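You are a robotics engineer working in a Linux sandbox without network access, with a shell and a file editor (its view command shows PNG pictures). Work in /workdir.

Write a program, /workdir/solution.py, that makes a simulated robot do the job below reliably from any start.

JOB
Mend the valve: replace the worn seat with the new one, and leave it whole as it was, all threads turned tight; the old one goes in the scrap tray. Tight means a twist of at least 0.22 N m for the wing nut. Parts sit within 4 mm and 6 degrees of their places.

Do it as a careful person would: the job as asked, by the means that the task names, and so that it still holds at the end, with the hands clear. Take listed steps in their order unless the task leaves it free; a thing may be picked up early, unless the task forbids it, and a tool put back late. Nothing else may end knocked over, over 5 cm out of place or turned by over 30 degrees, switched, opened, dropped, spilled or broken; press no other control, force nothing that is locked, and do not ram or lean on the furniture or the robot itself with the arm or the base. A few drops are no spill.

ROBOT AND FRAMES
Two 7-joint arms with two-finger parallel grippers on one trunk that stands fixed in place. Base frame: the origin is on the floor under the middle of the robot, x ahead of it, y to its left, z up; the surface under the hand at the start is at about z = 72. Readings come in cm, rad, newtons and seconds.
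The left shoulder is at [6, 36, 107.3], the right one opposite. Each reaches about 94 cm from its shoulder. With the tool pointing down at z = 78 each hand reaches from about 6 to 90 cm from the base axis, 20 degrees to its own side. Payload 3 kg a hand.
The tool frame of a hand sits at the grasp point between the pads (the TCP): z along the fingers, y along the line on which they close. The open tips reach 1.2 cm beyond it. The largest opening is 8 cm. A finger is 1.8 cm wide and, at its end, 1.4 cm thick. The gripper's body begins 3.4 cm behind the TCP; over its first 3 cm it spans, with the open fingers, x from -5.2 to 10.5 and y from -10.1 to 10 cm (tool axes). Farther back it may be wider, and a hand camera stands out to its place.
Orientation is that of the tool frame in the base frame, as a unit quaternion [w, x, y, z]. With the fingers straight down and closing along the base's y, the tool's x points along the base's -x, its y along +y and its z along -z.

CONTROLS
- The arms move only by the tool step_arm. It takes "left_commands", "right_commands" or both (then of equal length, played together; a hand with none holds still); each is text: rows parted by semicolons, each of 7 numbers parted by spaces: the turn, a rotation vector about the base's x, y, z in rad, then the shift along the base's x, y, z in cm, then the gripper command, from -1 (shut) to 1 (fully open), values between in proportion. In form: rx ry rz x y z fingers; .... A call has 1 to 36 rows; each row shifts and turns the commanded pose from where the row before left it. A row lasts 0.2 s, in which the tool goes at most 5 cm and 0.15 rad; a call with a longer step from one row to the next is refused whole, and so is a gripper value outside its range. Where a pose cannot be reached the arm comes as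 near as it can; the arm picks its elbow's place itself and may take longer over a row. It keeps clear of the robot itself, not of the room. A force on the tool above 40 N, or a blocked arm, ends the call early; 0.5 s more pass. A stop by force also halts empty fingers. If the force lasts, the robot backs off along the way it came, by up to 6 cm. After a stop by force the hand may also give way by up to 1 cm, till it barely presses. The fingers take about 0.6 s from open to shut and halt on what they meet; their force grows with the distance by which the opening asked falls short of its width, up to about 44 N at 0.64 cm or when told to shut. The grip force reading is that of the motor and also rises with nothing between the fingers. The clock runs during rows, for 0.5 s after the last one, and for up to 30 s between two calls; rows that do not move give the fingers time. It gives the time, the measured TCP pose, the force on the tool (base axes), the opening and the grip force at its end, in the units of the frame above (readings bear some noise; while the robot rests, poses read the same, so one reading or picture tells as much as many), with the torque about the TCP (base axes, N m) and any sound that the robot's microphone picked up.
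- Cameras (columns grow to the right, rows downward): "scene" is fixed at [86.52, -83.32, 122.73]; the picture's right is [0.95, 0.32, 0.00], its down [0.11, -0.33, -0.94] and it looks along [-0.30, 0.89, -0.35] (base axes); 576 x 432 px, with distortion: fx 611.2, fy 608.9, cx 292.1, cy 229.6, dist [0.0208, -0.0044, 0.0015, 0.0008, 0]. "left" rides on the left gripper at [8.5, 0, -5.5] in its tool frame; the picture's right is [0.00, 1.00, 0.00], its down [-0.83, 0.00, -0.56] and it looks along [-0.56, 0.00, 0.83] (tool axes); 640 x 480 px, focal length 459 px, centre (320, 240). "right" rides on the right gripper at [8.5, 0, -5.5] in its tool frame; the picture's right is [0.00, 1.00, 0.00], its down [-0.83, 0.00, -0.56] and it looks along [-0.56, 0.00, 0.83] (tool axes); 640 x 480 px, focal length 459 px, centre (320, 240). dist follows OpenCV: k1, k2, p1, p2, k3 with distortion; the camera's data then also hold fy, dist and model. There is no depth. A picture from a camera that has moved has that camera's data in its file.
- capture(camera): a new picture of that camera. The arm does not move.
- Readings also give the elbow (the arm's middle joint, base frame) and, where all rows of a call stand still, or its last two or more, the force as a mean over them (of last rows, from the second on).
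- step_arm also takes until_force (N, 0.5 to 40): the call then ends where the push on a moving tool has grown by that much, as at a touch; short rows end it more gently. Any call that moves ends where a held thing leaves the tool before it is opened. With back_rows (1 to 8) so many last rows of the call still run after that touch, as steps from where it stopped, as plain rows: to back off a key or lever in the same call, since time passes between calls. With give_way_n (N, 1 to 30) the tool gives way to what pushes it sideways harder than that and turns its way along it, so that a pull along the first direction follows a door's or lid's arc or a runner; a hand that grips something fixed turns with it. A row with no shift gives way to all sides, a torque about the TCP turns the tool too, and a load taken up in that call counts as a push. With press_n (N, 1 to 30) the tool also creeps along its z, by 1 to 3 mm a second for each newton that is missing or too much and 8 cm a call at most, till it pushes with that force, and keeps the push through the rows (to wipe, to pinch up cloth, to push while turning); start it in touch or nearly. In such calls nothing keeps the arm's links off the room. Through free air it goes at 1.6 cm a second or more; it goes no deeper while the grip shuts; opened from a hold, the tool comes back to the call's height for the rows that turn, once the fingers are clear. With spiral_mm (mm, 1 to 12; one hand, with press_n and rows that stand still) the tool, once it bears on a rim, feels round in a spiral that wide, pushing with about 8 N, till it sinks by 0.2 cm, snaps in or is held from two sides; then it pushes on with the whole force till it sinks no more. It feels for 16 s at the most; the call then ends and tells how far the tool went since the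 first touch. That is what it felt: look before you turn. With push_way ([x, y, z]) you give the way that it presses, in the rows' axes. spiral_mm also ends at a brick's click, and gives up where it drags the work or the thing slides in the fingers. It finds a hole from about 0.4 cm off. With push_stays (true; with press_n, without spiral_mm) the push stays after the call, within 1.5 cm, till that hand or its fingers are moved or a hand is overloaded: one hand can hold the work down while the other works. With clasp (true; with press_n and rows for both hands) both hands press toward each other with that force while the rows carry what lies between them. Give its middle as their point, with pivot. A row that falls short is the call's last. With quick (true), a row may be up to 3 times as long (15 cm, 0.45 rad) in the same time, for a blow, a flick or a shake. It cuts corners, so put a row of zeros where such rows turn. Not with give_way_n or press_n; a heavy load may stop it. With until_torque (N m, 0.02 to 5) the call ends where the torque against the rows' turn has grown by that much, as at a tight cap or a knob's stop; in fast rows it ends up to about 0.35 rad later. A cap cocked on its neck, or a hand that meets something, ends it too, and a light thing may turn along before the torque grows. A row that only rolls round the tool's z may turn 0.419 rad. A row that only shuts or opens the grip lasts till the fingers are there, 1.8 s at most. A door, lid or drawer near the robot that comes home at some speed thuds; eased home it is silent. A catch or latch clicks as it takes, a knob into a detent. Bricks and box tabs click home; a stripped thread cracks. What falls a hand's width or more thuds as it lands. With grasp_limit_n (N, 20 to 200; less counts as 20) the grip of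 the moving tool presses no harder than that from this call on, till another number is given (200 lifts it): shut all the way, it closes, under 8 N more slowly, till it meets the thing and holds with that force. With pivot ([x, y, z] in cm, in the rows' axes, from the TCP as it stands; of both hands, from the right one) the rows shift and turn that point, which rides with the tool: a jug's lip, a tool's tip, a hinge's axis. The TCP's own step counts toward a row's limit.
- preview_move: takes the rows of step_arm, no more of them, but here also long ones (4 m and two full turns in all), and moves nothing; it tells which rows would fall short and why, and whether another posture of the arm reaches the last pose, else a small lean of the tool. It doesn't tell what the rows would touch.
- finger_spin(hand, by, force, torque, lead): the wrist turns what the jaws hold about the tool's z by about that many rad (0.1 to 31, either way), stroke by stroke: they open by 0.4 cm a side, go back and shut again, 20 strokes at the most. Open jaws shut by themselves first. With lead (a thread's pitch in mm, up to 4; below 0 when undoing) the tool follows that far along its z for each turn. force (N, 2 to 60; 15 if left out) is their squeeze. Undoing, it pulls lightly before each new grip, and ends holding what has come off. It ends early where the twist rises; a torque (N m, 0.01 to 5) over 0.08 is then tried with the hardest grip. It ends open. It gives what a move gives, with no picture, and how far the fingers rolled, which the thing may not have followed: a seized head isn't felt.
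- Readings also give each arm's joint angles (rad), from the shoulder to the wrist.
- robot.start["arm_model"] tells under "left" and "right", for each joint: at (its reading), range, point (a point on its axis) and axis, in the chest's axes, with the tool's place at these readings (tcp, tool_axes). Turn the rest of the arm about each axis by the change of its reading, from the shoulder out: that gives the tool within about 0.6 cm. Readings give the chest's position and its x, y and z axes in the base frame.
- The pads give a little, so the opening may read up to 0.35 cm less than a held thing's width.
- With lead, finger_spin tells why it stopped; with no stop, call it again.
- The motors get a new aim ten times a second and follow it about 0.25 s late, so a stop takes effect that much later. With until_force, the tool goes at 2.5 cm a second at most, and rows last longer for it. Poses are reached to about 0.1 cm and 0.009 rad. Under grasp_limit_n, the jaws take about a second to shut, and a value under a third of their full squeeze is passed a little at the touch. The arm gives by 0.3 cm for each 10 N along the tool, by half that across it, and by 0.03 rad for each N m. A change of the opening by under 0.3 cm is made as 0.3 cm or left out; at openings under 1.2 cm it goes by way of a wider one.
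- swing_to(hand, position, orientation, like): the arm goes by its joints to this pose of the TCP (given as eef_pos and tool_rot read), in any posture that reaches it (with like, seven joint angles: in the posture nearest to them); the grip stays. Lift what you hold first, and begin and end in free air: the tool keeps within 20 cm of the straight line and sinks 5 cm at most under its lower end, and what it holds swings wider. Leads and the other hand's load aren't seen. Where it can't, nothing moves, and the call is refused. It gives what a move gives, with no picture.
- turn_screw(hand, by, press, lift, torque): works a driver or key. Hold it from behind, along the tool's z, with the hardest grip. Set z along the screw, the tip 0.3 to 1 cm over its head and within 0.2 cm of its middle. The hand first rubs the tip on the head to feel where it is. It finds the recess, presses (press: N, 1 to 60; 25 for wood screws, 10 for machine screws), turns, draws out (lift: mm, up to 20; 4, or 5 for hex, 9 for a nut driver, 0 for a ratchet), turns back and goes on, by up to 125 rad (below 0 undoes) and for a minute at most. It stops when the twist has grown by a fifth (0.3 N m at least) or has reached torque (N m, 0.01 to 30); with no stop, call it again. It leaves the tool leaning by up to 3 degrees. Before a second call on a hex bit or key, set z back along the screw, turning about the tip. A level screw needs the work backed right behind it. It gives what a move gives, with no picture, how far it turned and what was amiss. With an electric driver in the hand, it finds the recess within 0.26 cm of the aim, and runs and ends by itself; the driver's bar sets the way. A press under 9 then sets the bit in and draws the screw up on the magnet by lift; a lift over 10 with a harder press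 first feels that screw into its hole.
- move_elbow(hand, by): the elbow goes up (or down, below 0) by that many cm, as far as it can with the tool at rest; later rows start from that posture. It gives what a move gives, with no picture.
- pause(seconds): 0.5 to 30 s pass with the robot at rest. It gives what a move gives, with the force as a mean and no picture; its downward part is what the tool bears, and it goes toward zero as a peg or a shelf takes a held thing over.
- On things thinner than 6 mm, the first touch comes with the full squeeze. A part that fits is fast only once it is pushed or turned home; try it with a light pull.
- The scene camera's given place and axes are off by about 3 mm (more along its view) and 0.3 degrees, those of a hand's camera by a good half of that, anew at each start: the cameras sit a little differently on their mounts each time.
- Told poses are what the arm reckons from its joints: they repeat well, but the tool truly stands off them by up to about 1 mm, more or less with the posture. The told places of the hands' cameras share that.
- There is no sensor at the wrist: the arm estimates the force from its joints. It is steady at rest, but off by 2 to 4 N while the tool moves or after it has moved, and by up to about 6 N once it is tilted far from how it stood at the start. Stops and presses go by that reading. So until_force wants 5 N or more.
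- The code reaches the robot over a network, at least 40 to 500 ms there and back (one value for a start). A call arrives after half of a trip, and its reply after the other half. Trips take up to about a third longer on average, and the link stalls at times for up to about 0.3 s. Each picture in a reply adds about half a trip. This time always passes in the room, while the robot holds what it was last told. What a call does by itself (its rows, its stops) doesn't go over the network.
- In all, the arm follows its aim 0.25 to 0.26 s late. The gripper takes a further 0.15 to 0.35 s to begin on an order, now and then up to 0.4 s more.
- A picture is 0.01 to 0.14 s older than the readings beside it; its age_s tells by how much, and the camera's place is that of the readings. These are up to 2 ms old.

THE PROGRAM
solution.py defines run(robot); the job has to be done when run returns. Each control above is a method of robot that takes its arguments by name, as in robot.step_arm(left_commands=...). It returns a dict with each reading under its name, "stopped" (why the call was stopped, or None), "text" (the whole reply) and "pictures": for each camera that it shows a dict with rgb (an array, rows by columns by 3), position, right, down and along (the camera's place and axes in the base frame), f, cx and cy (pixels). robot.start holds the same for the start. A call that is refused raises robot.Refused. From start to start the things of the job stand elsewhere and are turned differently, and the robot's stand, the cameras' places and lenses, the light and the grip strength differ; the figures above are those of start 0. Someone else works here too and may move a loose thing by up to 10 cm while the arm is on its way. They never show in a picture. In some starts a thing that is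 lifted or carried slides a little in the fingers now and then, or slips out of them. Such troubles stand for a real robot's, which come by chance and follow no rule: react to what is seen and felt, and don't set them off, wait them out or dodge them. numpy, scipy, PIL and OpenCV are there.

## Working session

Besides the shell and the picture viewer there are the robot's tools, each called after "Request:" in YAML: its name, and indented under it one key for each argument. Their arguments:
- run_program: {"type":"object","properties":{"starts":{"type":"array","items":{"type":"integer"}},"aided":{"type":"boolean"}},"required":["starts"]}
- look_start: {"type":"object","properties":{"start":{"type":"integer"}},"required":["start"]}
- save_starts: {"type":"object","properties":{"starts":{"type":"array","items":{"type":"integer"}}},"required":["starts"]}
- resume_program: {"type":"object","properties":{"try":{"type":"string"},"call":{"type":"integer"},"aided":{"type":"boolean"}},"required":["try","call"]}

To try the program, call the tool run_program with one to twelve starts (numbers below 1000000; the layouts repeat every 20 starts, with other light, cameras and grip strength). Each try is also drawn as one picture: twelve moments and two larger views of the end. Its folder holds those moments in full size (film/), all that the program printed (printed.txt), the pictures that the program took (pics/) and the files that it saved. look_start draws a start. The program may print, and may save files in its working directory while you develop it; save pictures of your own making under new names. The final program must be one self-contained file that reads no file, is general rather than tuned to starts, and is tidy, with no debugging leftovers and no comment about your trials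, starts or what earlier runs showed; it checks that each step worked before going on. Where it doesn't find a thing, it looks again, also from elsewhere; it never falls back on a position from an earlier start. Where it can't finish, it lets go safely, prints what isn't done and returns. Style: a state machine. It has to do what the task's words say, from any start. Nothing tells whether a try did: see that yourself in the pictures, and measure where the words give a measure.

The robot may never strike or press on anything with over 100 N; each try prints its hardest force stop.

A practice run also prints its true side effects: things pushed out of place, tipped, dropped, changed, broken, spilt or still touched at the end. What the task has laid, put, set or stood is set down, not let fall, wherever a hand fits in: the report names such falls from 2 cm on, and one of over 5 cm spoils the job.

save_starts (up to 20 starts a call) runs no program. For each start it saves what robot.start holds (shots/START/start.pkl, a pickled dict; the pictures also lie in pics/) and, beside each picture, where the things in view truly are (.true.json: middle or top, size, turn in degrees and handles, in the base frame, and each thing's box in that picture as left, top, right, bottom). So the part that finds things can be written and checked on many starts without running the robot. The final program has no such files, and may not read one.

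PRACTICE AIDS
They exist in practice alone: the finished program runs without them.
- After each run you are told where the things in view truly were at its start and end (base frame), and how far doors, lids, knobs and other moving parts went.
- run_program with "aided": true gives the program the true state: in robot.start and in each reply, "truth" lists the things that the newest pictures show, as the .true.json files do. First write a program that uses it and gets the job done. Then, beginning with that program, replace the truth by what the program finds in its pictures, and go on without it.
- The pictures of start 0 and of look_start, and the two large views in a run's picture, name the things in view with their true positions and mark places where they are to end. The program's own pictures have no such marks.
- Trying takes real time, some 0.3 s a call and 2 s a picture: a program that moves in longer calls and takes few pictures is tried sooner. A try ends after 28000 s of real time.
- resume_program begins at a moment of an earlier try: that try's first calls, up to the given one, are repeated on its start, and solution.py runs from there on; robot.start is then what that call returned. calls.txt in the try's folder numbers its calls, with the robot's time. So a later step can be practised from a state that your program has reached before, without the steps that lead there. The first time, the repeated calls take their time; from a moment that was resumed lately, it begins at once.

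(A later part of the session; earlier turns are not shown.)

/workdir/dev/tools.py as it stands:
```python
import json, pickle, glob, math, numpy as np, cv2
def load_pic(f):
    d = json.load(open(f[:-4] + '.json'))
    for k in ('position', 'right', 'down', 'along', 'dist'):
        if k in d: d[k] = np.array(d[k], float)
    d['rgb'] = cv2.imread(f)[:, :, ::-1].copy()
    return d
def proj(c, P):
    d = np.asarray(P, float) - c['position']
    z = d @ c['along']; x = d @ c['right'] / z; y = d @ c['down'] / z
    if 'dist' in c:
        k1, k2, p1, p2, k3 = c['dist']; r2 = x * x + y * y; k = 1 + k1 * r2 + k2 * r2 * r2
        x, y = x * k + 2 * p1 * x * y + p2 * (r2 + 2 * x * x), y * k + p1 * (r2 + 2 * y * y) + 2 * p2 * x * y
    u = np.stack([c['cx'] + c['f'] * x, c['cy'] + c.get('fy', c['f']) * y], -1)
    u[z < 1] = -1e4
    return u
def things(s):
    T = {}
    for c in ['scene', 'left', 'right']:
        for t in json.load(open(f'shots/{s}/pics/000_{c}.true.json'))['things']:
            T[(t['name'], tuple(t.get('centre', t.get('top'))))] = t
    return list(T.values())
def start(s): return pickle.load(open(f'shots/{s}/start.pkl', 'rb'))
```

```bash
cd /workdir && cat src/60_job.py
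```

```text
# ----------------------------------------------------------------------------------------- job

BENCH_GUESS = 72.0
SEEN, SURE = 0.45, 0.62
HOVER = 7.0
IN_FINGERS = vec(0.3, 0.1, 0.3, 0.04, 0.12, 0.2)
ON_VALVE = vec(0.2, 0.2, 0.04, 0.03, 0.03, 0.05)
ASKEW = vec(0.5, 0.5, 0.5, 0.2, 0.2, 0.2)
PITCHES = (0.0, 0.2, -0.2, 0.35, -0.35, -0.5, -0.6)
TWIST = 0.65
MOST_TROUBLES = 14


class Job:
    """The state machine. Each state is a method that does one step, checks it, and returns the next state."""

    def __init__(self, robot):
        self.robot = robot
        self.hands = [Hand(robot, side) for side in ("right", "left")]
        self.bench = Bench()
        self.hand = self.part = self.goal = self.tool = self.target = None
        self.close_shots = self.failure = None
        self.felt_height = False
        self.troubles = 0

    def run(self):
        state = self.find_valve
        while state:
            try:
                state = state()
            except (Trouble, self.robot.Refused) as trouble:
                state = self.take_stock(trouble)

    # ---- finding things

    def find_valve(self):
        """Find the valve roughly, give the job to the nearer arm and draw the other one back."""
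        bench, pictures = self.bench, self.robot.start["pictures"]
        shots = [Shot(pictures["scene"])] + [Shot(pictures[hand.side], hand) for hand in self.hands]
        if self.troubles:
            shots = []
        near = vec(40, 0, BENCH_GUESS)
        fit = search(itertools.chain(shots, self.look_about()), bench.whole, near, 90, enough=0.5)
        if fit.score < 0.4:
            return self.give_up("the valve was not found")
        self.hands.sort(key=lambda hand: apart(hand.shoulder, fit.pose.p))
        self.hand = self.hands[0]
        away = fit.pose.R[:, 1] @ (fit.pose.p - self.hand.shoulder) > 0
        bench.place_valve(Pose.upright(fit.pose.p, fit.pose.yaw + PI * (not away)))
        self.park(self.hands[1])
        return self.survey

    def look_about(self):
        """Pictures from high above, all over the room that the arms reach."""
        for hand in self.hands:
            for angle in (0.0, 0.7, -0.7):
                heading = angle * hand.mirror
                place = vec(*hand.shoulder[:2], BENCH_GUESS + 40) + 42 * level(heading)
                hand.move(Pose(place, attitude(heading)))
                yield hand.look()
            self.park(hand)

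    def park(self, hand):
        z = max(hand.aim.p[2], BENCH_GUESS + 38)
        hand.move(Pose((*hand.aim.p[:2], z), hand.aim.R))
        hand.move(Pose((hand.shoulder[0] + 34, hand.shoulder[1], z), attitude(0.0)), 4.5)

    def view(self, target, height, heading, pitch=0.0):
        """A picture of the target from about that heading, or from the nearest one that the hand can take."""
        hand, bench = self.hand, self.bench
        for lean in (pitch, 0.2):
            for spin in sorted(wrap(HEADINGS), key=abs):
                tool = viewpoint(target, height, heading + spin, lean)
                if hand.reaches(tool) and bench.room_along(hand, [tool], 8.0) > 1.5:
                    bench.travel(hand, tool, None if hand.part else 8.0)
                    return hand.look()
        return hand.look()

    def survey(self):
        """Look the bench over from high above: the valve, the leaflet, the tray, the new seat and the bare room."""
        bench = self.bench
        shots = []
        for u, v in ((11, -15), (11, 4), (-15, 4), (-15, -15)):
            target = bench.valve.pose((u, v, 0))
            shots.append(self.view(target, 39, bench.valve.pose.yaw + PI / 2, -0.25))
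        fit = search(shots, bench.whole, bench.valve.pose.p, 15)
        if fit.score < 0.35:
            raise Trouble("the valve is not where it seemed to be")
        fit = refine(shots, bench.whole, fit.pose, vec(1, 1, 1.5, 0, 0, 0.05), reaches=(9, 7, 5, 3, 2))
        bench.place_valve(Pose.upright(fit.pose.p, bench.valve.pose.yaw + wrap(fit.pose.yaw - bench.valve.pose.yaw, PI)))
        fit = search_leaflet(shots, bench.leaflet.shape, bench.valve.pose.p, bench.bodies(bench.leaflet))
        bench.leaflet.pose = fit.pose if fit.score > SEEN else None
        for thing in (bench.tray, bench.new):
            if not self.find(thing, bench.valve.pose.p, 50, shots):
                return self.give_up(f"the {thing.name} was not found")
        bench.map_bare(shots)
        return self.measure

    def measure(self):
        """Look at the valve from three sides. That gives its place and the camera's mounting error."""
        bench, hand = self.bench, self.hand
        middle = bearing(bench.valve.pose.p - hand.shoulder) - hand.mirror * hand.roll_middle
        self.close_shots = [self.view(bench.valve.pose((0, 0, 8)), 18.5, middle + spin) for spin in (2.05, 0, -2.05)]
        if self.calibrate(bench.level, 0.3) < 0.5:
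            raise Trouble("the valve does not look as it should")
        return self.choose

    def calibrate(self, z, doubt):
        bench = self.bench
        pose = bench.valve.pose.shifted(UP * (z - bench.level))
        fit = refine(self.close_shots, bench.whole, pose, vec(0.5, 0.5, doubt, 0, 0, 0.03),
                     [(nut.shape, nut.pose) for nut in bench.nuts], reaches=(10, 7, 5, 3, 2, 2), hand=self.hands[0])
        bench.place_valve(fit.pose)
        return fit.score

    def find(self, thing, near, within, shots=()):
        """Search the bench for a thing: in these pictures, then in new ones from above and from all round."""
        bench = self.bench
        near = vec(*near[:2], bench.level)
        thing.pose = None

        def more():
            facing = bearing(near - self.hand.shoulder)
            yield from shots
            yield self.view(near, 26, heading_of(self.hand.aim), -0.2)
            yield self.view(near, 26, facing + PI, -0.2)
            for out in ring(6):
                yield self.view(near + 13 * out, 28, facing, -0.3)

        fit = search(more(), thing.shape, near, within, bench.bodies(), SURE)
        if fit.score >= SEEN:
            thing.pose = fit.pose
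        return thing.pose is not None

    def sight(self, thing, shot, spread=ON_BENCH, pose=None):
        """The best fit of a thing in one picture, close to where it is thought to be."""
        pose, others = pose or thing.pose, self.bench.bodies(thing)
        fit = refine([shot], thing.shape, pose, spread, others, reaches=(8, 5, 3, 2, 2))
        if fit.score < SURE:
            span = 4 * spread[0]
            poses = sweep(shot, thing.shape, turns_of(thing.shape, pose, 0.12) if spread[5] > 0.1 else [pose],
                          vec(span, 0, 0), vec(0, span, 0), 0.12, others)
            fit = best_of([fit] + [refine([shot], thing.shape, pose, spread, others) for pose in poses])
        return fit

    def check_hold(self, shot):
        """See how the part sits in the fingers now."""
        hand, part = self.hand, self.part
        tool, others = hand.pose, self.bench.bodies(part)

        def fit_from(pose):
            return refine([shot], part.shape, pose, IN_FINGERS, others, tool.R, tool.p, (9, 6, 4, 3, 2, 2))

        fit = fit_from(part.pose)
        if fit.score < SURE:
            spins = np.arange(-0.45, 0.46, 0.15) if part.shape.period == PI else [0.0]
            poses = [part.pose.turned(UP * spin, part.pose.p).turned(tool.R[:, 1] * tip, tool.p)
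                     for spin in spins for tip in np.arange(-0.5, 0.51, 0.1)]
            poses = sweep(shot, part.shape, poses, 0.9 * tool.R[:, 0], 1.3 * tool.R[:, 2], 0.1, others, keep=5)
            fit = best_of([fit] + [fit_from(pose) for pose in poses])
        if fit.score > 0.35:
            part.pose, hand.hold = fit.pose, tool.inverse() * fit.pose

    # ---- what comes next

    def choose(self):
        """Take the valve down to the worn seat, scrap that, build it up again, and turn the nuts tight."""
        bench = self.bench
        missed = [part for part in bench.parts if not part.pose]
        to_fit = [part for part in [bench.new] + bench.stack if part.place != "valve"]
        slack = [nut for nut in bench.nuts[::-1] if nut.twist < TWIST]
        if self.failure:
            return self.finish
        if missed:
            self.part = missed[0]
            return self.seek
        if bench.worn.place in ("valve", "askew"):
            self.part = [part for part in [bench.worn] + bench.stack if part.place in ("valve", "askew")][-1]
            self.goal = "tray" if self.part is bench.worn else "bench"
        elif bench.worn.place != "tray":
            self.part, self.goal = bench.worn, "tray"
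        elif to_fit:
            self.part, self.goal = to_fit[0], "valve"
        elif slack:
            self.part, self.goal = slack[0], "tight"
        else:
            return self.inspect
        return self.locate

    def seek(self):
        """The part is not where it was: look for it on the valve, in the tray and on the bench."""
        bench, part = self.bench, self.part
        home = bench.home(part).shifted(UP * THREAD * isinstance(part, Nut))
        if apart(part.last_seen, home.p) < 3:
            shots = [self.view(home.p, 17, heading_of(self.hand.aim) + spin) for spin in (0.0, PI / 2)]
            fits = [self.sight(part, shot, spread, home) for shot in shots for spread in (ON_VALVE, ASKEW)]
            fit = best_of(refine(shots, part.shape, fit.pose, ASKEW, bench.bodies()) for fit in fits)
            if fit.score > SEEN:
                part.pose = fit.pose
                part.place = "valve" if bench.is_home(part) else "askew"
                return self.choose
        if not self.find(part, part.last_seen, 30):
            return self.give_up(f"the {part.name} was not found again")
        part.place = "tray" if part is bench.worn and bench.in_tray(part.pose.p) else "bench"
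        return self.choose

    def on_stud(self):
        return isinstance(self.part, Nut) and self.part.place == "valve"

    def destination(self, part):
        """Where the part is to go, and by which turns that pose may be varied."""
        bench = self.bench
        if self.goal == "tray":
            return bench.tray.pose.shifted(UP * TRAY_FLOOR), 0.0
        if isinstance(part, Nut):
            return bench.home(part).shifted(UP * THREAD), 0.0
        return bench.home(part), part.shape.period

    def plan_grasp(self):
        """Choose hand and grasp. What cannot go straight to its goal is first brought to a handier place."""
        bench, part = self.bench, self.part
        if self.on_stud():
            return self.hands[0], self.nut_grasp(1 if self.goal == "bench" else -1)
        fallback = []
        for hand in self.hands:
            for pitch in PITCHES:
                grasps = bench.grasps(hand, part, pitch)[:2]
                fallback += [(strain + 3 * abs(pitch) + 2 * (hand is not self.hands[0]), hand, tool) for strain, tool in grasps]
                if self.goal == "tray" or self.goal == "valve" and hand is self.hands[0] and not pitch:
                    grasps = feasible((strain + onward, tool) for strain, tool in grasps for onward, _ in bench.placings(
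                        hand, part, tool.inverse() * part.pose, *self.destination(part))[:1])
                elif self.goal == "valve":
                    continue
                if grasps and grasps[0][0] < 7:
                    return hand, grasps[0][1]
        if not fallback:
            raise Trouble(f"no hand can get at the {part.name}")
        self.goal = "bench"
        return min(fallback, key=lambda option: option[0])[1:]

    # ---- moving a part

    def locate(self):
        """Hover over the part and see exactly where it is."""
        bench, part = self.bench, self.part
        hand, self.tool = self.plan_grasp()
        if hand is not self.hand:
            self.park(self.hand)
            self.hand = hand
        bench.travel(hand, self.tool.shifted(UP * HOVER), part.opening)
        shot = hand.look()
        if self.on_stud():
            fit = self.sight(part, shot, vec(0.05, 0.05, 0.1, 0, 0, 0.3))
            fit.pose = Pose.upright(part.pose.p, fit.pose.yaw)
        else:
            fit = self.sight(part, shot, {"valve": ON_VALVE, "askew": ASKEW}.get(part.place, ON_BENCH))
        if fit.score < SEEN and part.place != "valve":
            part.miss()
            return self.seek
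        if fit.score < 0.3:
            raise Trouble(f"the {part.name} does not show on the valve")
        shift, spin = fit.pose.p - part.pose.p, wrap(fit.pose.yaw - part.pose.yaw, part.shape.period or 2 * PI)
        spin *= part.across is not None
        part.pose = fit.pose
        if np.linalg.norm(shift) > 0.7 or abs(spin) > 0.3:
            return self.choose
        self.tool = self.tool.turned(UP * spin, self.tool.p).shifted(shift)
        return self.grasp

    def grasp(self):
        """Come down over the part and shut the fingers on it."""
        hand, part = self.hand, self.part
        hand.move(self.tool.shifted(UP * HOVER))
        if self.on_stud() and not self.felt_height:
            self.feel_height()
        elif hand.feel(self.tool, 8.0) and hand.pose.p[2] > self.tool.p[2] + 0.3:
            raise Trouble(f"the fingers met something over the {part.name}")
        hand.grip(0.0)
        if abs(hand.width - part.width) > 0.3:
            raise Trouble(f"the fingers did not get the {part.name}")
        if self.on_stud():
            return self.unscrew if self.goal == "bench" else self.run_down
        return self.lift

    def feel_height(self):
        """Touch the cover beside the nut with the fingertips, which tells the height better than pictures do."""
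        hand, bench = self.hand, self.bench
        expected = bench.level + 11.1 + TIP
        touched = hand.feel(self.tool.shifted(UP * (expected - 0.8 - self.tool.p[2])), gently=1.6)
        if not touched or abs(hand.pose.p[2] - expected) > 0.8:
            raise Trouble("the cover was not felt where it shows")
        self.calibrate(bench.level + hand.pose.p[2] - expected, 0.02)
        self.felt_height = True
        self.tool = Pose(self.part.pose((0, 0, self.part.grip)), self.tool.R)
        hand.move(self.tool)

    def lift(self):
        """Draw the part straight up, clear of what it stood on or in."""
        hand, part = self.hand, self.part
        hand.part, hand.hold = part, hand.pose.inverse() * part.pose
        hand.hold.p[1] -= hand.hold((0, 0, part.grip))[1]
        part.place = "hand"
        if hand.rise(2.5, 30.0):
            raise Trouble(f"the {part.name} is stuck")
        return self.carry

    def plan_placing(self):
        bench, hand, part = self.bench, self.hand, self.part
        if self.goal != "bench":
            options = bench.placings(hand, part, hand.hold, *self.destination(part))
            if self.goal == "valve" and isinstance(part, Nut):
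                options.sort(key=lambda option: abs(hand.roll(option[1] * hand.hold.inverse()) - 2.2))
            if options:
                return options[0][1]
            self.goal = "bench"
        both = part is bench.worn or hand is not self.hands[0]
        options = []
        for rank, spot in enumerate(bench.spots(part)):
            tool = Pose(spot.p + UP * part.grip, attitude(0.0))
            if min(other.spare_reach(tool) for other in (self.hands if both else [hand])) < 3:
                continue
            options += bench.placings(hand, part, hand.hold, spot, PI if part is bench.cover else 0.0)[:1]
            if options and options[-1][0] < 1.5 or len(options) > 5:
                break
        if not options:
            raise Trouble(f"there is no room for the {part.name}")
        return feasible(options)[0][1]

    def carry(self):
        """Bring the part over its goal, and look at both."""
        bench, hand, part = self.bench, self.hand, self.part
        self.target = self.plan_placing()
        hover = HOVER + 2.0 * (self.goal == "tray")
        bench.travel(hand, (self.target * hand.hold.inverse()).shifted(UP * hover))
        shot = hand.look()
        self.check_hold(shot)
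        if self.goal == "bench":
            clutter = bench.clutter(shot, part, self.target)
            if clutter.sum() > 7:
                bench.bare &= ~ndimage.binary_dilation(clutter, iterations=4)
                return self.carry
        if self.goal == "tray":
            before, fit = bench.tray.pose, self.sight(bench.tray, shot)
            if fit.score > SEEN:
                bench.tray.pose = fit.pose
            elif not self.find(bench.tray, before.p, 30):
                return self.give_up("the scrap tray was not found again")
            if apart(before.p, bench.tray.pose.p) > 0.6:
                return self.carry
        self.tool = self.target * hand.hold.inverse()
        if bench.strain(hand, self.tool, part.opening, bench.cloud(part)) == math.inf:
            raise Trouble(f"the {part.name} has shifted in the fingers")
        hand.move(self.tool.shifted(UP * hover))
        return self.fit if self.goal == "valve" else self.set_down

    def set_down(self):
        """Lower the part till it bears on the bench or the tray's floor."""
        hand, part = self.hand, self.part
        if not hand.feel(self.tool.shifted(-UP * 0.7), gently=1.5):
            raise Trouble(f"the {part.name} found nothing to stand on")
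        if hand.pose.p[2] > self.tool.p[2] + 0.45:
            raise Trouble(f"the {part.name} met something on its way down")
        return self.release

    def fit(self):
        """Lower the part onto the valve and see by the depth that it is home. After a miss, aim a little aside."""
        hand, part = self.hand, self.part
        tool = self.tool.shifted(0.16 * level(2.4 * part.misses) * (part.misses > 1))
        if not hand.feel(tool.shifted(UP * 3.2), 8.0):
            hand.trust_reading()
            hand.settle(tool.shifted(UP * 3.2))
            hand.feel(tool.shifted(-UP * 0.6), gently=1.4)
        for force in () if isinstance(part, Nut) else (12.0, 28.0):
            if force < 20 or 0.15 < hand.pose.p[2] - tool.p[2] < 0.5 and part is self.bench.new:
                self.press(force)
        short = hand.pose.p[2] - tool.p[2]
        if abs(short) > (0.4 if isinstance(part, Nut) else 0.28):
            part.misses += 1
            raise Trouble(f"the {part.name} stopped {short:.2f} cm short of its place")
        return self.start_thread if isinstance(part, Nut) else self.release

    def press(self, force):
        """Push down with about this force for a moment, and ease off again."""
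        hand = self.hand
        rest = hand.aim
        hand.play([rest.shifted(-UP * 0.03 * force * share) for share in (0.3, 0.6, 1, 1, 1)])
        hand.play([rest.shifted(UP * min(hand.pose.p[2] - rest.p[2], 0))])

    def let_go(self):
        hand, part = self.hand, self.part
        hand.part = None
        hand.grip(part.opening)
        hand.rise(2.0)
        hand.move(hand.aim.shifted(UP * (HOVER - 2.0)))

    def release(self):
        """Let go, and see that the part stands as it should."""
        bench, part = self.bench, self.part
        part.pose, part.place = Pose.upright((*part.pose.p[:2], self.target.p[2]), part.pose.yaw), self.goal
        self.let_go()
        fit = self.sight(part, self.hand.look(), ON_VALVE if self.goal == "valve" else ON_BENCH)
        part.pose = fit.pose
        if fit.score < SEEN or self.goal == "valve" and not bench.is_home(part):
            part.miss()
            raise Trouble(f"the {part.name} does not show where it was put")
        return self.choose

    # ---- threads

    def nut_pose(self, yaw):
        return Pose.upright(self.bench.home(self.part).p + UP * self.part.travel, yaw)

    def nut_grasp(self, way):
        """The grasp along the wings that leaves the wrist most room to turn this way."""
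        hand, nut = self.hands[0], self.part
        tools = [Pose(nut.pose.p + UP * nut.grip, attitude(nut.pose.yaw + spin)) for spin in (0, PI)]
        return min((tool for tool in tools if abs(hand.roll(tool)) < hand.roll_play - 0.3),
                   key=lambda tool: way * hand.roll(tool))

    def stroke(self, angle, swing=0.39, **until):
        """Turn the gripped nut and follow its thread. Returns whether the twist stopped it."""
        hand, nut = self.hand, self.part
        start, rows = hand.aim, math.ceil(abs(angle) / swing)
        path = [start.turned(UP * part, nut.pose.p).shifted(UP * PITCH * part / (2 * PI))
                for part in angle * np.arange(1, rows + 1) / rows]
        stopped = hand.play(path, **until)
        turned = wrap(heading_of(hand.aim) - heading_of(start) - angle / 2) + angle / 2
        nut.travel = max(nut.travel + PITCH * turned / (2 * PI), 0.0)
        nut.pose = self.nut_pose(nut.pose.yaw + turned)
        return bool(stopped)

    def room_to_turn(self, way):
        """How far the wrist may turn this way before it takes a new grip, half a turn back."""
        hand = self.hand
        return PI / 2 + 0.4 - way * hand.roll(hand.aim)

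    def regrip(self, way):
        """Open, go half a turn back over the wings, and take the nut again."""
        hand, nut = self.hand, self.part
        high = Pose(nut.pose.p + UP * (nut.grip + 2.8), attitude(heading_of(hand.aim)))
        back = [high.turned(UP * -way * PI * k / 8, high.p) for k in range(1, 9)]
        down = [back[-1].shifted(-UP * drop) for drop in (1.6, 2.6, 2.8, 2.8)]
        path = [hand.aim, high] + back + down
        if hand.play(path + path[-1:], [nut.opening] * len(path) + [0.0]) or abs(hand.width - nut.width) > 0.3:
            raise Trouble(f"the fingers did not get the {nut.name} again")
        hand.trust_reading()

    def holds_fast(self):
        """Try the gripped nut with a light pull. If it gives, the hand stays up with it."""
        hand = self.hand
        start, z = hand.aim, hand.pose.p[2]
        hand.play([start.shifted(UP * 0.45)] * 2)
        fast = hand.pose.p[2] - z < 0.2
        if fast:
            hand.play([start])
        return fast

    def unscrew(self):
        """Half turn by half turn, till the nut comes away."""
        hand, nut = self.hand, self.part
        nut.twist = 0.0
        for _ in range(24):
            room = self.room_to_turn(1)
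            if room > 0.1 and self.stroke(room):
                raise Trouble(f"the {nut.name} would not turn")
            z = hand.pose.p[2]
            if nut.travel > 0.6 * THREAD and not self.holds_fast():
                nut.pose = nut.pose.shifted(UP * (hand.pose.p[2] - z))
                return self.lift
            self.regrip(1)
        raise Trouble(f"the {nut.name} does not come off")

    def start_thread(self):
        """Press the nut lightly on its stud and turn it till the thread has taken."""
        hand, nut = self.hand, self.part
        hand.play([hand.aim.shifted(-UP * 0.15)])
        while self.room_to_turn(-1) > 1.0:
            nut.travel = THREAD
            stopped = self.stroke(-1.0, 0.14, until_torque=0.45)
            if not stopped and self.holds_fast():
                hand.part, nut.place = None, "valve"
                nut.pose = self.nut_pose(nut.pose.yaw)
                return self.run_down
            if stopped:
                self.stroke(1.0, 0.14)
                break
            hand.feel(hand.aim.shifted(-UP * 1.0), gently=1.0)
            hand.play([hand.aim.shifted(-UP * 0.15)])
        nut.misses += 1
        raise Trouble(f"the thread of the {nut.name} does not take")

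    def turn_down(self, most, swing, **until):
        """One stroke toward tight, with a new grip first if the wrist has run out."""
        if self.room_to_turn(-1) < 0.1:
            self.regrip(-1)
        return self.stroke(-min(most, self.room_to_turn(-1)), swing, **until)

    def run_down(self):
        """Run the nut down to a hair over the cover: one nut that pressed alone would tip it."""
        nut = self.part
        while nut.travel > 0.05:
            if self.turn_down((nut.travel - 0.04) * 2 * PI / PITCH, 0.39, until_torque=0.45):
                break
        if all(other.place == "valve" for other in self.bench.nuts):
            return self.tighten
        self.let_go()
        return self.choose

    def tighten(self):
        """Turn ever more slowly as the twist rises, till it is well over what counts as tight."""
        bench, hand, nut = self.bench, self.hand, self.part
        stops, turned = int(nut.twist < 0), 0.0
        for _ in range(40):
            yaw = nut.pose.yaw
            if stops == 0:
                stops += self.turn_down(PI, 0.12, until_torque=0.35)
            elif stops == 1:
                stops += self.turn_down(1.4, 0.04, until_torque=TWIST)
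            else:
                self.turn_down(0.04, 0.04)
            turned += abs(wrap(nut.pose.yaw - yaw))
            if hand.twist > TWIST:
                break
        else:
            raise Trouble(f"the {nut.name} does not get tight")
        for other in bench.nuts:
            if other.twist and turned > 2.0:
                other.twist = -1.0
        nut.twist = hand.twist
        self.let_go()
        return self.choose

    # ---- the end, and what to do when a step fails

    def inspect(self):
        """See that the valve is whole and the worn seat still in the tray."""
        bench = self.bench
        shots = [self.view(bench.valve.pose((0, 0, 9)), 18.5, bench.valve.pose.yaw + PI / 2 + spin) for spin in (-0.7, 0.7)]
        for part in bench.stack[1:2] + bench.stack[3:]:
            fit = refine(shots, part.shape, part.pose, vec(0.2, 0.2, 0.2, 0.04, 0.04, 0.3), bench.bodies(part), reaches=(8, 5, 3, 2))
            if np.linalg.norm(fit.pose.p - bench.home(part).p) > 0.4 or fit.pose.tilt > 0.1:
                return self.give_up(f"the {part.name} does not sit in its place")
        worn = bench.worn
        shot = self.view(worn.pose.p, 22, bearing(worn.pose.p - self.hand.shoulder), -0.25)
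        if self.sight(worn, shot).score < SEEN:
            worn.miss()
            raise Trouble("the worn seat does not show in the tray")
        return self.finish

    def finish(self):
        """Draw the hand clear and say how things stand."""
        bench = self.bench
        undone = [f"the {part.name} is not in its place" for part in [bench.new] + bench.stack if part.place != "valve"]
        undone += [f"the {nut.name} is not tight" for nut in bench.nuts if nut.place == "valve" and nut.twist < TWIST]
        undone += ["the worn seat is not in the scrap tray"] * (bench.worn.place != "tray")
        if self.failure:
            print(f"Not done: {'; '.join([self.failure] + undone)}.")
        else:
            print("The valve has its new seat, both nuts are tight, and the worn seat is in the scrap tray.")
        if self.hand:
            with contextlib.suppress(Trouble, self.robot.Refused):
                self.park(self.hand)

    def take_stock(self, trouble):
        """After a failed step: get clear, and take the work up again from a fresh look."""
        print(f"Trouble: {trouble}.")
        self.troubles += 1
        if isinstance(trouble, Lost):
            self.part.miss()
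            self.hand.part = None
        if self.failure:
            return self.put_down if self.hand and self.hand.part else self.finish
        if self.troubles > MOST_TROUBLES:
            return self.give_up("too many steps failed")
        if self.part is None:
            return self.find_valve
        return self.draw_back if isinstance(trouble, Lost) else self.back_off

    def draw_back(self):
        """The part has fallen and may stand round the fingers, so they rise before they open."""
        self.hand.rise(4.0)
        self.hand.grip(8.0)
        return self.choose

    def back_off(self):
        hand = self.hand
        if hand.part:
            hand.rise(3.0, 20.0)
            return self.carry
        self.let_go()
        return self.choose

    def give_up(self, reason):
        """Set down what the hand holds, and end."""
        self.failure, self.goal = reason, "bench"
        return self.back_off if self.part else self.finish

    def put_down(self):
        """The last resort: lower the part where it is, and let go once something bears it."""
        hand, part = self.hand, self.part
        hand.part, part.place = None, "bench"
        hand.feel(hand.aim.shifted(UP * (self.bench.level - part.pose.p[2] - 0.5)))
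        self.let_go()
        return self.finish


def run(robot):
    Job(robot).run()
```

```bash
cd /workdir && cat dev/trace.py dev/res.py dev/ed.py dev/plan.py; ls runs/015_start2 | head -20
```

```text
# ===== development tracing (not part of the final program)
import time, traceback, pickle, os
_F = open('trace.txt', 'w')
_print = print
def print(*a, **k):
    k.pop('flush', None); _print(*[str(x).replace(', ', ',') for x in a], file=_F, flush=True, **k)
    if str(a[0]).startswith(('Trouble', 'Not done', 'The valve', 'cpu', 'Traceback')): _print(*a, '[c%d]' % _T['calls'], **k)
_T = dict(n=0, clock=0.0, calls=0, log=[], truth=None, job=None)
def _r(v, d=2): return np.round(np.asarray(v, float), d).tolist()
def _save(shot, bodies, tag, others=()):
    _T['n'] += 1
    px = np.vstack([shot.outline(s, p, others)[1] for s, p in bodies] + [np.zeros((0, 2))])
    im = np.ascontiguousarray(shot.image.astype(np.uint8)[:, :, ::-1])
    for p in px: cv2.circle(im, tuple((p * 16).astype(int)), 14, (0, 255, 0), -1, cv2.LINE_AA, 4)
    cv2.putText(im, tag, (4, 40), 0, 0.6, (0, 0, 0), 3); cv2.putText(im, tag, (4, 40), 0, 0.6, (0, 255, 255), 1)
    cv2.imwrite('ov%03d_c%d.jpg' % (_T['n'], _T['calls']), im)
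class _Proxy:
    def __init__(s, robot): s._r = robot; s.start = robot.start; s.Refused = robot.Refused
    def __getattr__(s, name):
        f = getattr(s._r, name)
        def call(**kw):
            _T['calls'] += 1
            r = f(**kw)
            _T['clock'] = r.get('clock', _T['clock'])
            if r.get('truth'): _T['truth'] = r['truth']
            _T['log'].append((name, kw, {k: v for k, v in r.items() if k != 'pictures'}))
            extra = [l for l in r['text'].split('\n') if not l.startswith(('left_', 'right_', 'chest', 'clock', 'right joints', 'left joints')) and 'changed by as much' not in l]
            if extra and name != 'capture': print('      !', _T['calls'], extra)
            return r
        return call
_play = Hand.play
def _tplay(s, path, openings=None, **u):
    try:
        st = _play(s, path, openings, **u)
    finally:
        print('      c%d t%.0f %s n%d %s p%s err%s roll%.2f w%.2f F%s M%.2f' % (_T['calls'], _T['clock'], s.side[0], len(path), ''.join('%s%g' % (k[6], v) for k, v in u.items()), _r(s.pose.p), _r(s.pose.p - s.aim.p), s.roll(s.pose), s.width, [int(round(x)) for x in s.force], s.twist), end='')
        print(' STOP' if _T['log'] and _T['log'][-1][2].get('stopped') else '')
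    return st
Hand.play = _tplay
def _tp(p): return '%s yaw%.0f tilt%.1f' % (_r(p.p), math.degrees(p.yaw), math.degrees(p.tilt)) if p else None
def _truth(name):
    key = {'worn seat': 'worn', 'new seat': 'new seat', 'cover': 'cover', 'stem guide': 'guide', 'scrap tray': 'scrap tray'}.get(name, 'nut' if 'nut' in name else name)
    return [(t['centre'], t['yaw'], t['tilt']) for t in _T['truth'] or [] if key in t['name'] and 'centre' in t] or ''
_sight = Job.sight
def _tsight(s, thing, shot, *a, **k):
    f = _sight(s, thing, shot, *a, **k)
    print('    sight c%d %s %.2f %s d%s' % (_T['calls'], thing.name, f.score, _tp(f.pose), _r(f.pose.p - thing.pose.p)), _truth(thing.name))
    _save(shot, [(thing.shape, f.pose)], 'sight %s %.2f' % (thing.name, f.score), s.bench.bodies(thing)); return f
Job.sight = _tsight
_hold = Job.check_hold
def _thold(s, shot):
    h = s.hand.hold; r = _hold(s, shot); n = s.hand.hold; f = judge([shot], s.part.shape, s.part.pose, s.bench.bodies(s.part))
    print('    hold c%d %s %.2f %s d%s rot%s' % (_T['calls'], s.part.name, f.score, _r(n.p), _r(n.p - h.p), _r(np.degrees(rotvec(n.R @ h.R.T)), 1)), _truth(s.part.name))
    _save(shot, [(s.part.shape, s.part.pose)], 'hold %s %.2f' % (s.part.name, f.score)); return r
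Job.check_hold = _thold
_search = search
def search(shots, shape, *a, **k):
    seen = []
    def it():
        for x in shots: seen.append(x); yield x
    f = _search(it(), shape, *a, **k)
    print('    search c%d %d shots %.2f %s' % (_T['calls'], len(seen), f.score, _tp(f.pose)))
    if f.pose and seen: _save(seen[-1], [(shape, f.pose)], 'search %.2f' % f.score)
    return f
_cal = Job.calibrate
def _tcal(s, *a):
    r = _cal(s, *a); c = s.hands[0].calibration
    print('    calibrate %.2f %s cal %s %s' % (r, _tp(s.bench.valve.pose), _r(c.p), _r(rotvec(c.R), 4))); return r
Job.calibrate = _tcal
_cl = Bench.clutter
def _tcl(s, *a):
    r = _cl(s, *a); print('    clutter', r.sum()); return r
Bench.clutter = _tcl
_bare = Bench.map_bare
def _tbare(s, shots):
    _bare(s, shots); print('    leaflet', _tp(s.leaflet.pose))
    ims = [sample(x.image, x.project(s.cells))[:, :, ::-1] for x in shots] + [np.dstack([s.bare * 255] * 3)] * 2
    cv2.imwrite('bare.jpg', cv2.resize(np.hstack(ims[:5]).astype(np.uint8), None, fx=2, fy=2))
Bench.map_bare = _tbare
def _trun(s):
    state = s.find_valve
    while state:
        print('== c%d t%.0f %s %s %s' % (_T['calls'], _T['clock'], state.__name__, s.part.name if s.part else '', s.goal or ''), flush=True)
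        if state.__name__ == 'choose':
            r = s.robot; s.robot = None
            for h in s.hands: h.robot = None
            keep = getattr(s, 'close_shots', None); s.close_shots = None
            try: _T.setdefault('states', {})[_T['calls']] = _dump(s)
            finally:
                s.robot = r; s.close_shots = keep
                for h in s.hands: h.robot = r
        if state.__name__ in STOP_AT: return
        try: state = state()
        except (Trouble, s.robot.Refused) as trouble: state = s.take_stock(trouble)
def _dump(s):
    P = lambda p: (p.p.tolist(), p.R.tolist()) if p else None
    b = s.bench
    return dict(things={t.name: dict(pose=P(t.pose), **{k: getattr(t, k) for k in ('place', 'travel', 'twist') if hasattr(t, k)}) for t in [b.valve, b.tray, b.leaflet] + b.parts},
                hands=[(h.side, P(h.calibration), P(h.aim), h.opening) for h in s.hands], hand=s.hand.side, felt=s.felt_height, bare=np.packbits(b.bare).tolist(), cells=b.cells[[0, 0, -1], [0, -1, 0]].tolist())
STOP_AT = ()
def run(robot):
    t = time.process_time()
    job = Job(_Proxy(robot))
    try:
        if RESUME: _resume(job)
        _trun(job)
    except Exception: traceback.print_exc(); print(traceback.format_exc())
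    print('cpu %.0f s, clock %.0f, calls %d, troubles %d' % (time.process_time() - t, _T['clock'], _T['calls'], job.troubles))
    pickle.dump(dict(log=_T['log'], states=_T.get('states'), start={k: v for k, v in robot.start.items() if k != 'pictures'}), open('log.pkl', 'wb'))
RESUME = None
def _resume(s):
    P = lambda p: Pose(p[0], np.array(p[1])) if p else None
    b = s.bench; d = RESUME
    for t in [b.valve, b.tray, b.leaflet] + b.parts:
        for k, v in d['things'][t.name].items(): setattr(t, k, P(v) if k == 'pose' else v)
    by = {h.side: h for h in s.hands}; s.hands = [by[x[0]] for x in d['hands']]
    for h, x in zip(s.hands, d['hands']): h.calibration, h.aim, h.opening = P(x[1]), P(x[2]), x[3]
    s.hand = by[d['hand']]; s.felt_height = True
    b.bare = np.unpackbits(np.array(d['bare'], np.uint8))[:CELLS * CELLS].reshape(CELLS, CELLS).astype(bool)
    o, a, c = np.array(d['cells']); t = np.linspace(0, 1, CELLS); b.cells = o + t[:, None, None] * (c - o) + t[None, :, None] * (a - o)
    s.find_valve = s.choose
import pickle,sys
d=pickle.load(open('runs/%s/log.pkl'%sys.argv[1],'rb'))['states']
c=max(k for k in d if k<=int(sys.argv[2])); print('resume at',c,file=sys.stderr); print('RESUME=%r'%d[c])
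def sub(p,a,b,n=1):
    p='/workdir/src/'+p if not p.startswith(('/','dev')) else p
    s=open(p).read(); assert s.count(a)>=1,(p,a); assert n==0 or s.count(a)==n,(p,a,s.count(a)); s=s.replace(a,b); open(p,'w').write(s)
def between(p,a,b,new):
    """replace from the start of a up to (not including) b"""
    p='/workdir/src/'+p
    s=open(p).read(); i=s.index(a); j=s.index(b,i+1) if b else len(s); open(p,'w').write(s[:i]+new+s[j:])
"""offline: run the planner over the whole job with true poses"""
import sys, glob, time; sys.path.insert(0,'dev')
from tools import *
exec(''.join(open(f).read() for f in sorted(glob.glob('src/*.py'))))
class R:
    Refused=KeyError
    def __init__(s,st): s.start=st
def setup(s, seat=None):
    T=things(s); g=lambda n:[t for t in T if t['name']==n]
    j=Job(R(start(s))); b=j.bench
    v=(g('valve barrel') or g('outlet cover'))[0]; y=math.radians((g('outlet cover') or [v])[0]['yaw'])
    b.valve.pose=Pose.upright((*v['centre'][:2],72),y); b.place_valve(b.valve.pose)
    j.hands.sort(key=lambda h:apart(h.shoulder,b.valve.pose.p)); j.hand=j.hands[0]
    b.new.pose=Pose((*g('new seat')[0]['centre'][:2],72)) if seat is None else Pose(b.valve.pose((*seat,0)))
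    t=g('scrap tray'); b.tray.pose=Pose.upright((*t[0]['centre'][:2],72),math.radians(t[0]['yaw'])) if t else Pose.upright(b.valve.pose((-22,0,0)),y)
    l=g('leaflet')
    if l:
        ly=math.radians(l[0]['yaw']); b.leaflet.pose=Pose.upright(Pose.upright((*l[0]['centre'][:2],72),ly)((0,-9.65,0)),ly)
    else: b.leaflet.pose=Pose.upright(b.valve.pose((8.6,7.4,0) if s==11 else (0,16,0)),y)
    steps=(np.arange(CELLS)-CELLS//2)*CELL; U,V=np.meshgrid(steps,steps,indexing='ij')
    b.cells=b.valve.pose(np.dstack([U,V,0*U])); L=b.leaflet.pose.back(b.cells)
    b.bare=(abs(U)<32)&(V>-26)&(V<18)&~((abs(L[...,0])<22)&(L[...,1]>-1))&~((abs(U)<9.5)&(abs(V)<6))
    for th in (b.new,b.tray): b.bare&=np.linalg.norm(b.cells-th.pose.p,axis=2)>th.shape.radius+0.5
    for h in j.hands: h.pose=h.aim=Pose((h.shoulder[0]+34,h.shoulder[1],110),attitude(0.0))
    return j
def pitch(tool): return math.asin(-tool.R[2,0])
def play(j, only=None, verbose=True):
    b=j.bench; out=[]
    for n in range(30):
        st=j.choose()
        if st.__name__!='locate' or j.goal=='tight': break
        part=j.part
        try: hand,tool=j.plan_grasp()
        except Trouble as e: out.append('!!'+str(e)); break
        j.hand=hand; hand.aim=hand.pose=tool; cl=hand.clearance(tool,part.opening,b.cloud(part),72)
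        hand.part,hand.hold=part,tool.inverse()*part.pose; g0=j.goal
        try: tg=j.plan_placing()
        except Trouble as e: out.append('!!'+str(e)); break
        t2=tg*hand.hold.inverse(); hand.aim=hand.pose=t2; hand.part=None
        part.pose,part.place=tg,j.goal
        odd=abs(pitch(tool))>0.01 or hand is not j.hands[0] or cl<0.55 or g0!=j.goal or (part in(b.new,b.worn) and j.goal=='bench')
        if verbose>1 or odd: out.append('%s>%s[%s p%.2f c%.1f uv%s]'%(part.name,j.goal,hand.side[0],pitch(tool),cl,np.round(b.valve.pose.back(tg.p)[:2]).astype(int).tolist()))
    else: out.append('!!loop')
    return out
if __name__=='__main__':
    for s in map(int,sys.argv[2:]) if sys.argv[2:] else range(20):
        t=time.time(); o=play(setup(s),verbose=int(sys.argv[1])); print(s,'%.0fs'%(time.time()-t),' '.join(o))
bare.jpg
calls.txt
film
film.png
log.pkl
ov001_c0.jpg
ov002_c10.jpg
ov003_c10.jpg
ov004_c10.jpg
ov005_c18.jpg
ov006_c57.jpg
ov007_c62.jpg
ov008_c67.jpg
ov009_c72.jpg
ov010_c77.jpg
ov011_c82.jpg
ov012_c87.jpg
ov013_c92.jpg
ov014_c97.jpg
ov015_c102.jpg
```

```bash
cd /workdir && grep -n "" runs/015_start2/trace.txt | sed -n 55,125p | cut -c1-220
```

```text
55:      c48 t118 r n15  p[75.32,-15.87,85.24] err[-0.05,-0.04,0.03] roll-1.17 w1.71 F[-4,-2,1] M0.07
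56:      c49 t121 r n9  p[75.34,-15.89,85.31] err[-0.06,-0.08,0.03] roll1.97 w1.71 F[-9,-6,2] M0.04
57:      c50 t122 r n2  p[75.34,-15.89,85.31] err[-0.06,-0.08,-0.42] roll1.97 w1.71 F[-4,-4,-8] M0.03
58:      c51 t122 r n1  p[75.34,-15.89,85.31] err[-0.06,-0.08,0.03] roll1.97 w1.71 F[-7,-5,0] M0.03
59:      c52 t127 r n15  p[75.42,-15.86,85.36] err[0.05,-0.03,0.09] roll-1.17 w1.71 F[-3,-4,0] M0.03
60:      c53 t130 r n9  p[75.22,-15.85,85.43] err[-0.13,-0.03,0.05] roll1.97 w1.71 F[-4,-5,2] M0.00
61:      c54 t131 r n2  p[75.3,-15.55,85.83] err[-0.05,0.27,0.0] roll1.97 w1.71 F[-1,0,-1] M-0.05
62:== c54 t131 lift second wing nut bench
63:      c55 t132 r n6 f30 p[75.37,-15.56,88.36] err[0.02,0.26,0.03] roll1.97 w1.71 F[-1,2,1] M-0.08
64:== c55 t132 carry second wing nut bench
65:      c56 t137 r n18  p[64.85,-25.39,80.13] err[-0.1,0.25,0.06] roll0.51 w1.71 F[-3,1,1] M0.04
66:    hold c57 second wing nut 0.65 [-0.07,-0.03,1.61] d[-0.17,-0.04,0.06] rot[-0.1,1.7,7.4] [([66.0,-6.6,84.3],-45.0,0),([64.8,-25.5,79.8],-102.0,0)]
67:    clutter 1
68:      c58 t139 r n2  p[64.88,-25.68,80.16] err[-0.02,0.18,0.04] roll0.66 w1.71 F[-1,2,0] M-0.06
69:== c58 t139 set_down second wing nut bench
70:      c59 t143 r n26 f6 p[64.84,-25.85,73.61] err[-0.06,-0.0,-0.0] roll0.66 w1.71 F[-2,0,2] M-0.01 STOP
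71:Trouble: the second wing nut met something on its way down.
72:== c59 t143 back_off second wing nut bench
73:      c60 t145 r n7 f20 p[64.86,-25.84,76.57] err[-0.04,0.01,-0.04] roll0.66 w1.71 F[-2,4,-2] M0.03
74:== c60 t145 carry second wing nut bench
75:      c61 t147 r n6  p[64.89,-25.88,80.06] err[-0.01,-0.02,-0.06] roll0.66 w1.71 F[0,0,-1] M-0.10
76:    hold c62 second wing nut 0.65 [-0.01,-0.01,1.56] d[0.06,0.02,-0.05] rot[-0.1,-0.2,0.2] [([66.0,-6.6,84.3],-45.0,0),([64.9,-26.0,79.7],-95.0,2)]
77:    clutter 0
78:      c63 t148 r n1  p[64.89,-25.88,80.06] err[-0.03,-0.09,-0.02] roll0.66 w1.71 F[0,0,-1] M-0.10
79:== c63 t148 set_down second wing nut bench
80:      c64 t152 r n26 f6 p[64.89,-25.8,73.62] err[-0.03,-0.0,-0.0] roll0.66 w1.71 F[-3,1,2] M0.03 STOP
81:Trouble: the second wing nut met something on its way down.
82:== c64 t152 back_off second wing nut bench
83:      c65 t154 r n7 f20 p[64.91,-25.81,76.6] err[-0.01,-0.01,-0.02] roll0.66 w1.71 F[-2,1,-1] M-0.09
84:== c65 t154 carry second wing nut bench
85:      c66 t156 r n6  p[64.91,-25.85,80.06] err[-0.01,-0.06,-0.02] roll0.66 w1.71 F[-3,2,0] M-0.11
86:    hold c67 second wing nut 0.65 [0.0,-0.02,1.55] d[0.01,-0.01,-0.02] rot[0.1,0.4,0.1] [([66.0,-6.6,84.3],-45.0,0),([64.9,-26.0,79.7],-95.0,2)]
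87:    clutter 1
88:      c68 t157 r n1  p[64.91,-25.73,80.07] err[-0.0,0.06,0.01] roll0.66 w1.71 F[-4,1,0] M-0.15
89:== c68 t157 set_down second wing nut bench
90:      c69 t162 r n26 f6 p[64.92,-25.75,73.57] err[0.01,0.03,-0.0] roll0.66 w1.71 F[-2,4,0] M-0.01 STOP
91:Trouble: the second wing nut met something on its way down.
92:== c69 t162 back_off second wing nut bench
93:      c70 t164 r n7 f20 p[64.84,-25.74,76.56] err[-0.07,0.04,-0.01] roll0.66 w1.71 F[0,1,-3] M-0.14
94:== c70 t164 carry second wing nut bench
95:      c71 t166 r n6  p[64.9,-25.73,80.09] err[-0.01,0.06,0.03] roll0.66 w1.71 F[-2,1,-2] M-0.06
96:    hold c72 second wing nut 0.63 [0.06,-0.04,1.54] d[0.06,-0.02,-0.01] rot[-0.3,0.4,0.3] [([66.0,-6.6,84.3],-45.0,0),([64.9,-25.9,79.8],-95.0,1)]
97:    clutter 1
98:      c73 t167 r n1  p[64.89,-25.76,80.06] err[0.01,-0.02,0.0] roll0.67 w1.71 F[-3,1,0] M-0.04
99:== c73 t167 set_down second wing nut bench
100:      c74 t171 r n26 f6 p[64.9,-25.73,73.57] err[0.02,0.02,0.0] roll0.67 w1.71 F[-4,3,1] M-0.02 STOP
101:Trouble: the second wing nut met something on its way down.
102:== c74 t171 back_off second wing nut bench
103:      c75 t173 r n7 f20 p[64.84,-25.74,76.55] err[-0.04,0.01,-0.02] roll0.67 w1.71 F[-3,2,0] M-0.19
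104:== c75 t173 carry second wing nut bench
105:      c76 t175 r n6  p[64.83,-25.72,80.05] err[-0.05,0.02,-0.01] roll0.67 w1.71 F[-1,1,-2] M-0.10
106:    hold c77 second wing nut 0.63 [0.05,-0.04,1.52] d[-0.01,-0.0,-0.02] rot[-0.0,-0.3,0.0] [([66.0,-6.6,84.3],-45.0,0),([64.8,-25.8,79.7],-95.0,1)]
107:    clutter 0
108:      c78 t176 r n1  p[64.95,-25.72,80.03] err[0.07,0.03,-0.0] roll0.67 w1.71 F[-2,1,-1] M-0.14
109:== c78 t176 set_down second wing nut bench
110:      c79 t180 r n26 f6 p[64.94,-25.73,73.6] err[0.05,0.01,-0.0] roll0.67 w1.71 F[-2,2,1] M0.06 STOP
111:Trouble: the second wing nut met something on its way down.
112:== c79 t180 back_off second wing nut bench
113:      c80 t182 r n7 f20 p[64.87,-25.73,76.56] err[-0.02,0.01,-0.04] roll0.67 w1.71 F[-2,2,-2] M-0.01
114:== c80 t182 carry second wing nut bench
115:      c81 t184 r n6  p[64.89,-25.79,80.03] err[0.01,-0.04,-0.0] roll0.67 w1.71 F[-1,4,0] M-0.09
116:    hold c82 second wing nut 0.63 [0.06,-0.03,1.55] d[0.01,0.01,0.03] rot[0.1,0.3,0.1] [([66.0,-6.6,84.3],-45.0,0),([64.9,-25.9,79.7],-95.0,1)]
117:    clutter 0
118:      c83 t185 r n1  p[64.9,-25.7,80.1] err[0.01,0.04,0.03] roll0.67 w1.71 F[0,3,0] M-0.03
119:== c83 t185 set_down second wing nut bench
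120:      c84 t189 r n26 f6 p[64.9,-25.7,73.57] err[0.01,0.04,-0.0] roll0.67 w1.71 F[-3,3,1] M-0.01 STOP
121:Trouble: the second wing nut met something on its way down.
122:== c84 t189 back_off second wing nut bench
123:      c85 t191 r n7 f20 p[64.89,-25.75,76.56] err[-0.0,-0.01,-0.01] roll0.67 w1.71 F[-2,1,-2] M-0.02
124:== c85 t191 carry second wing nut bench
125:      c86 t193 r n6  p[64.9,-25.76,80.04] err[0.01,-0.02,-0.03] roll0.67 w1.71 F[-2,3,-2] M-0.01
```

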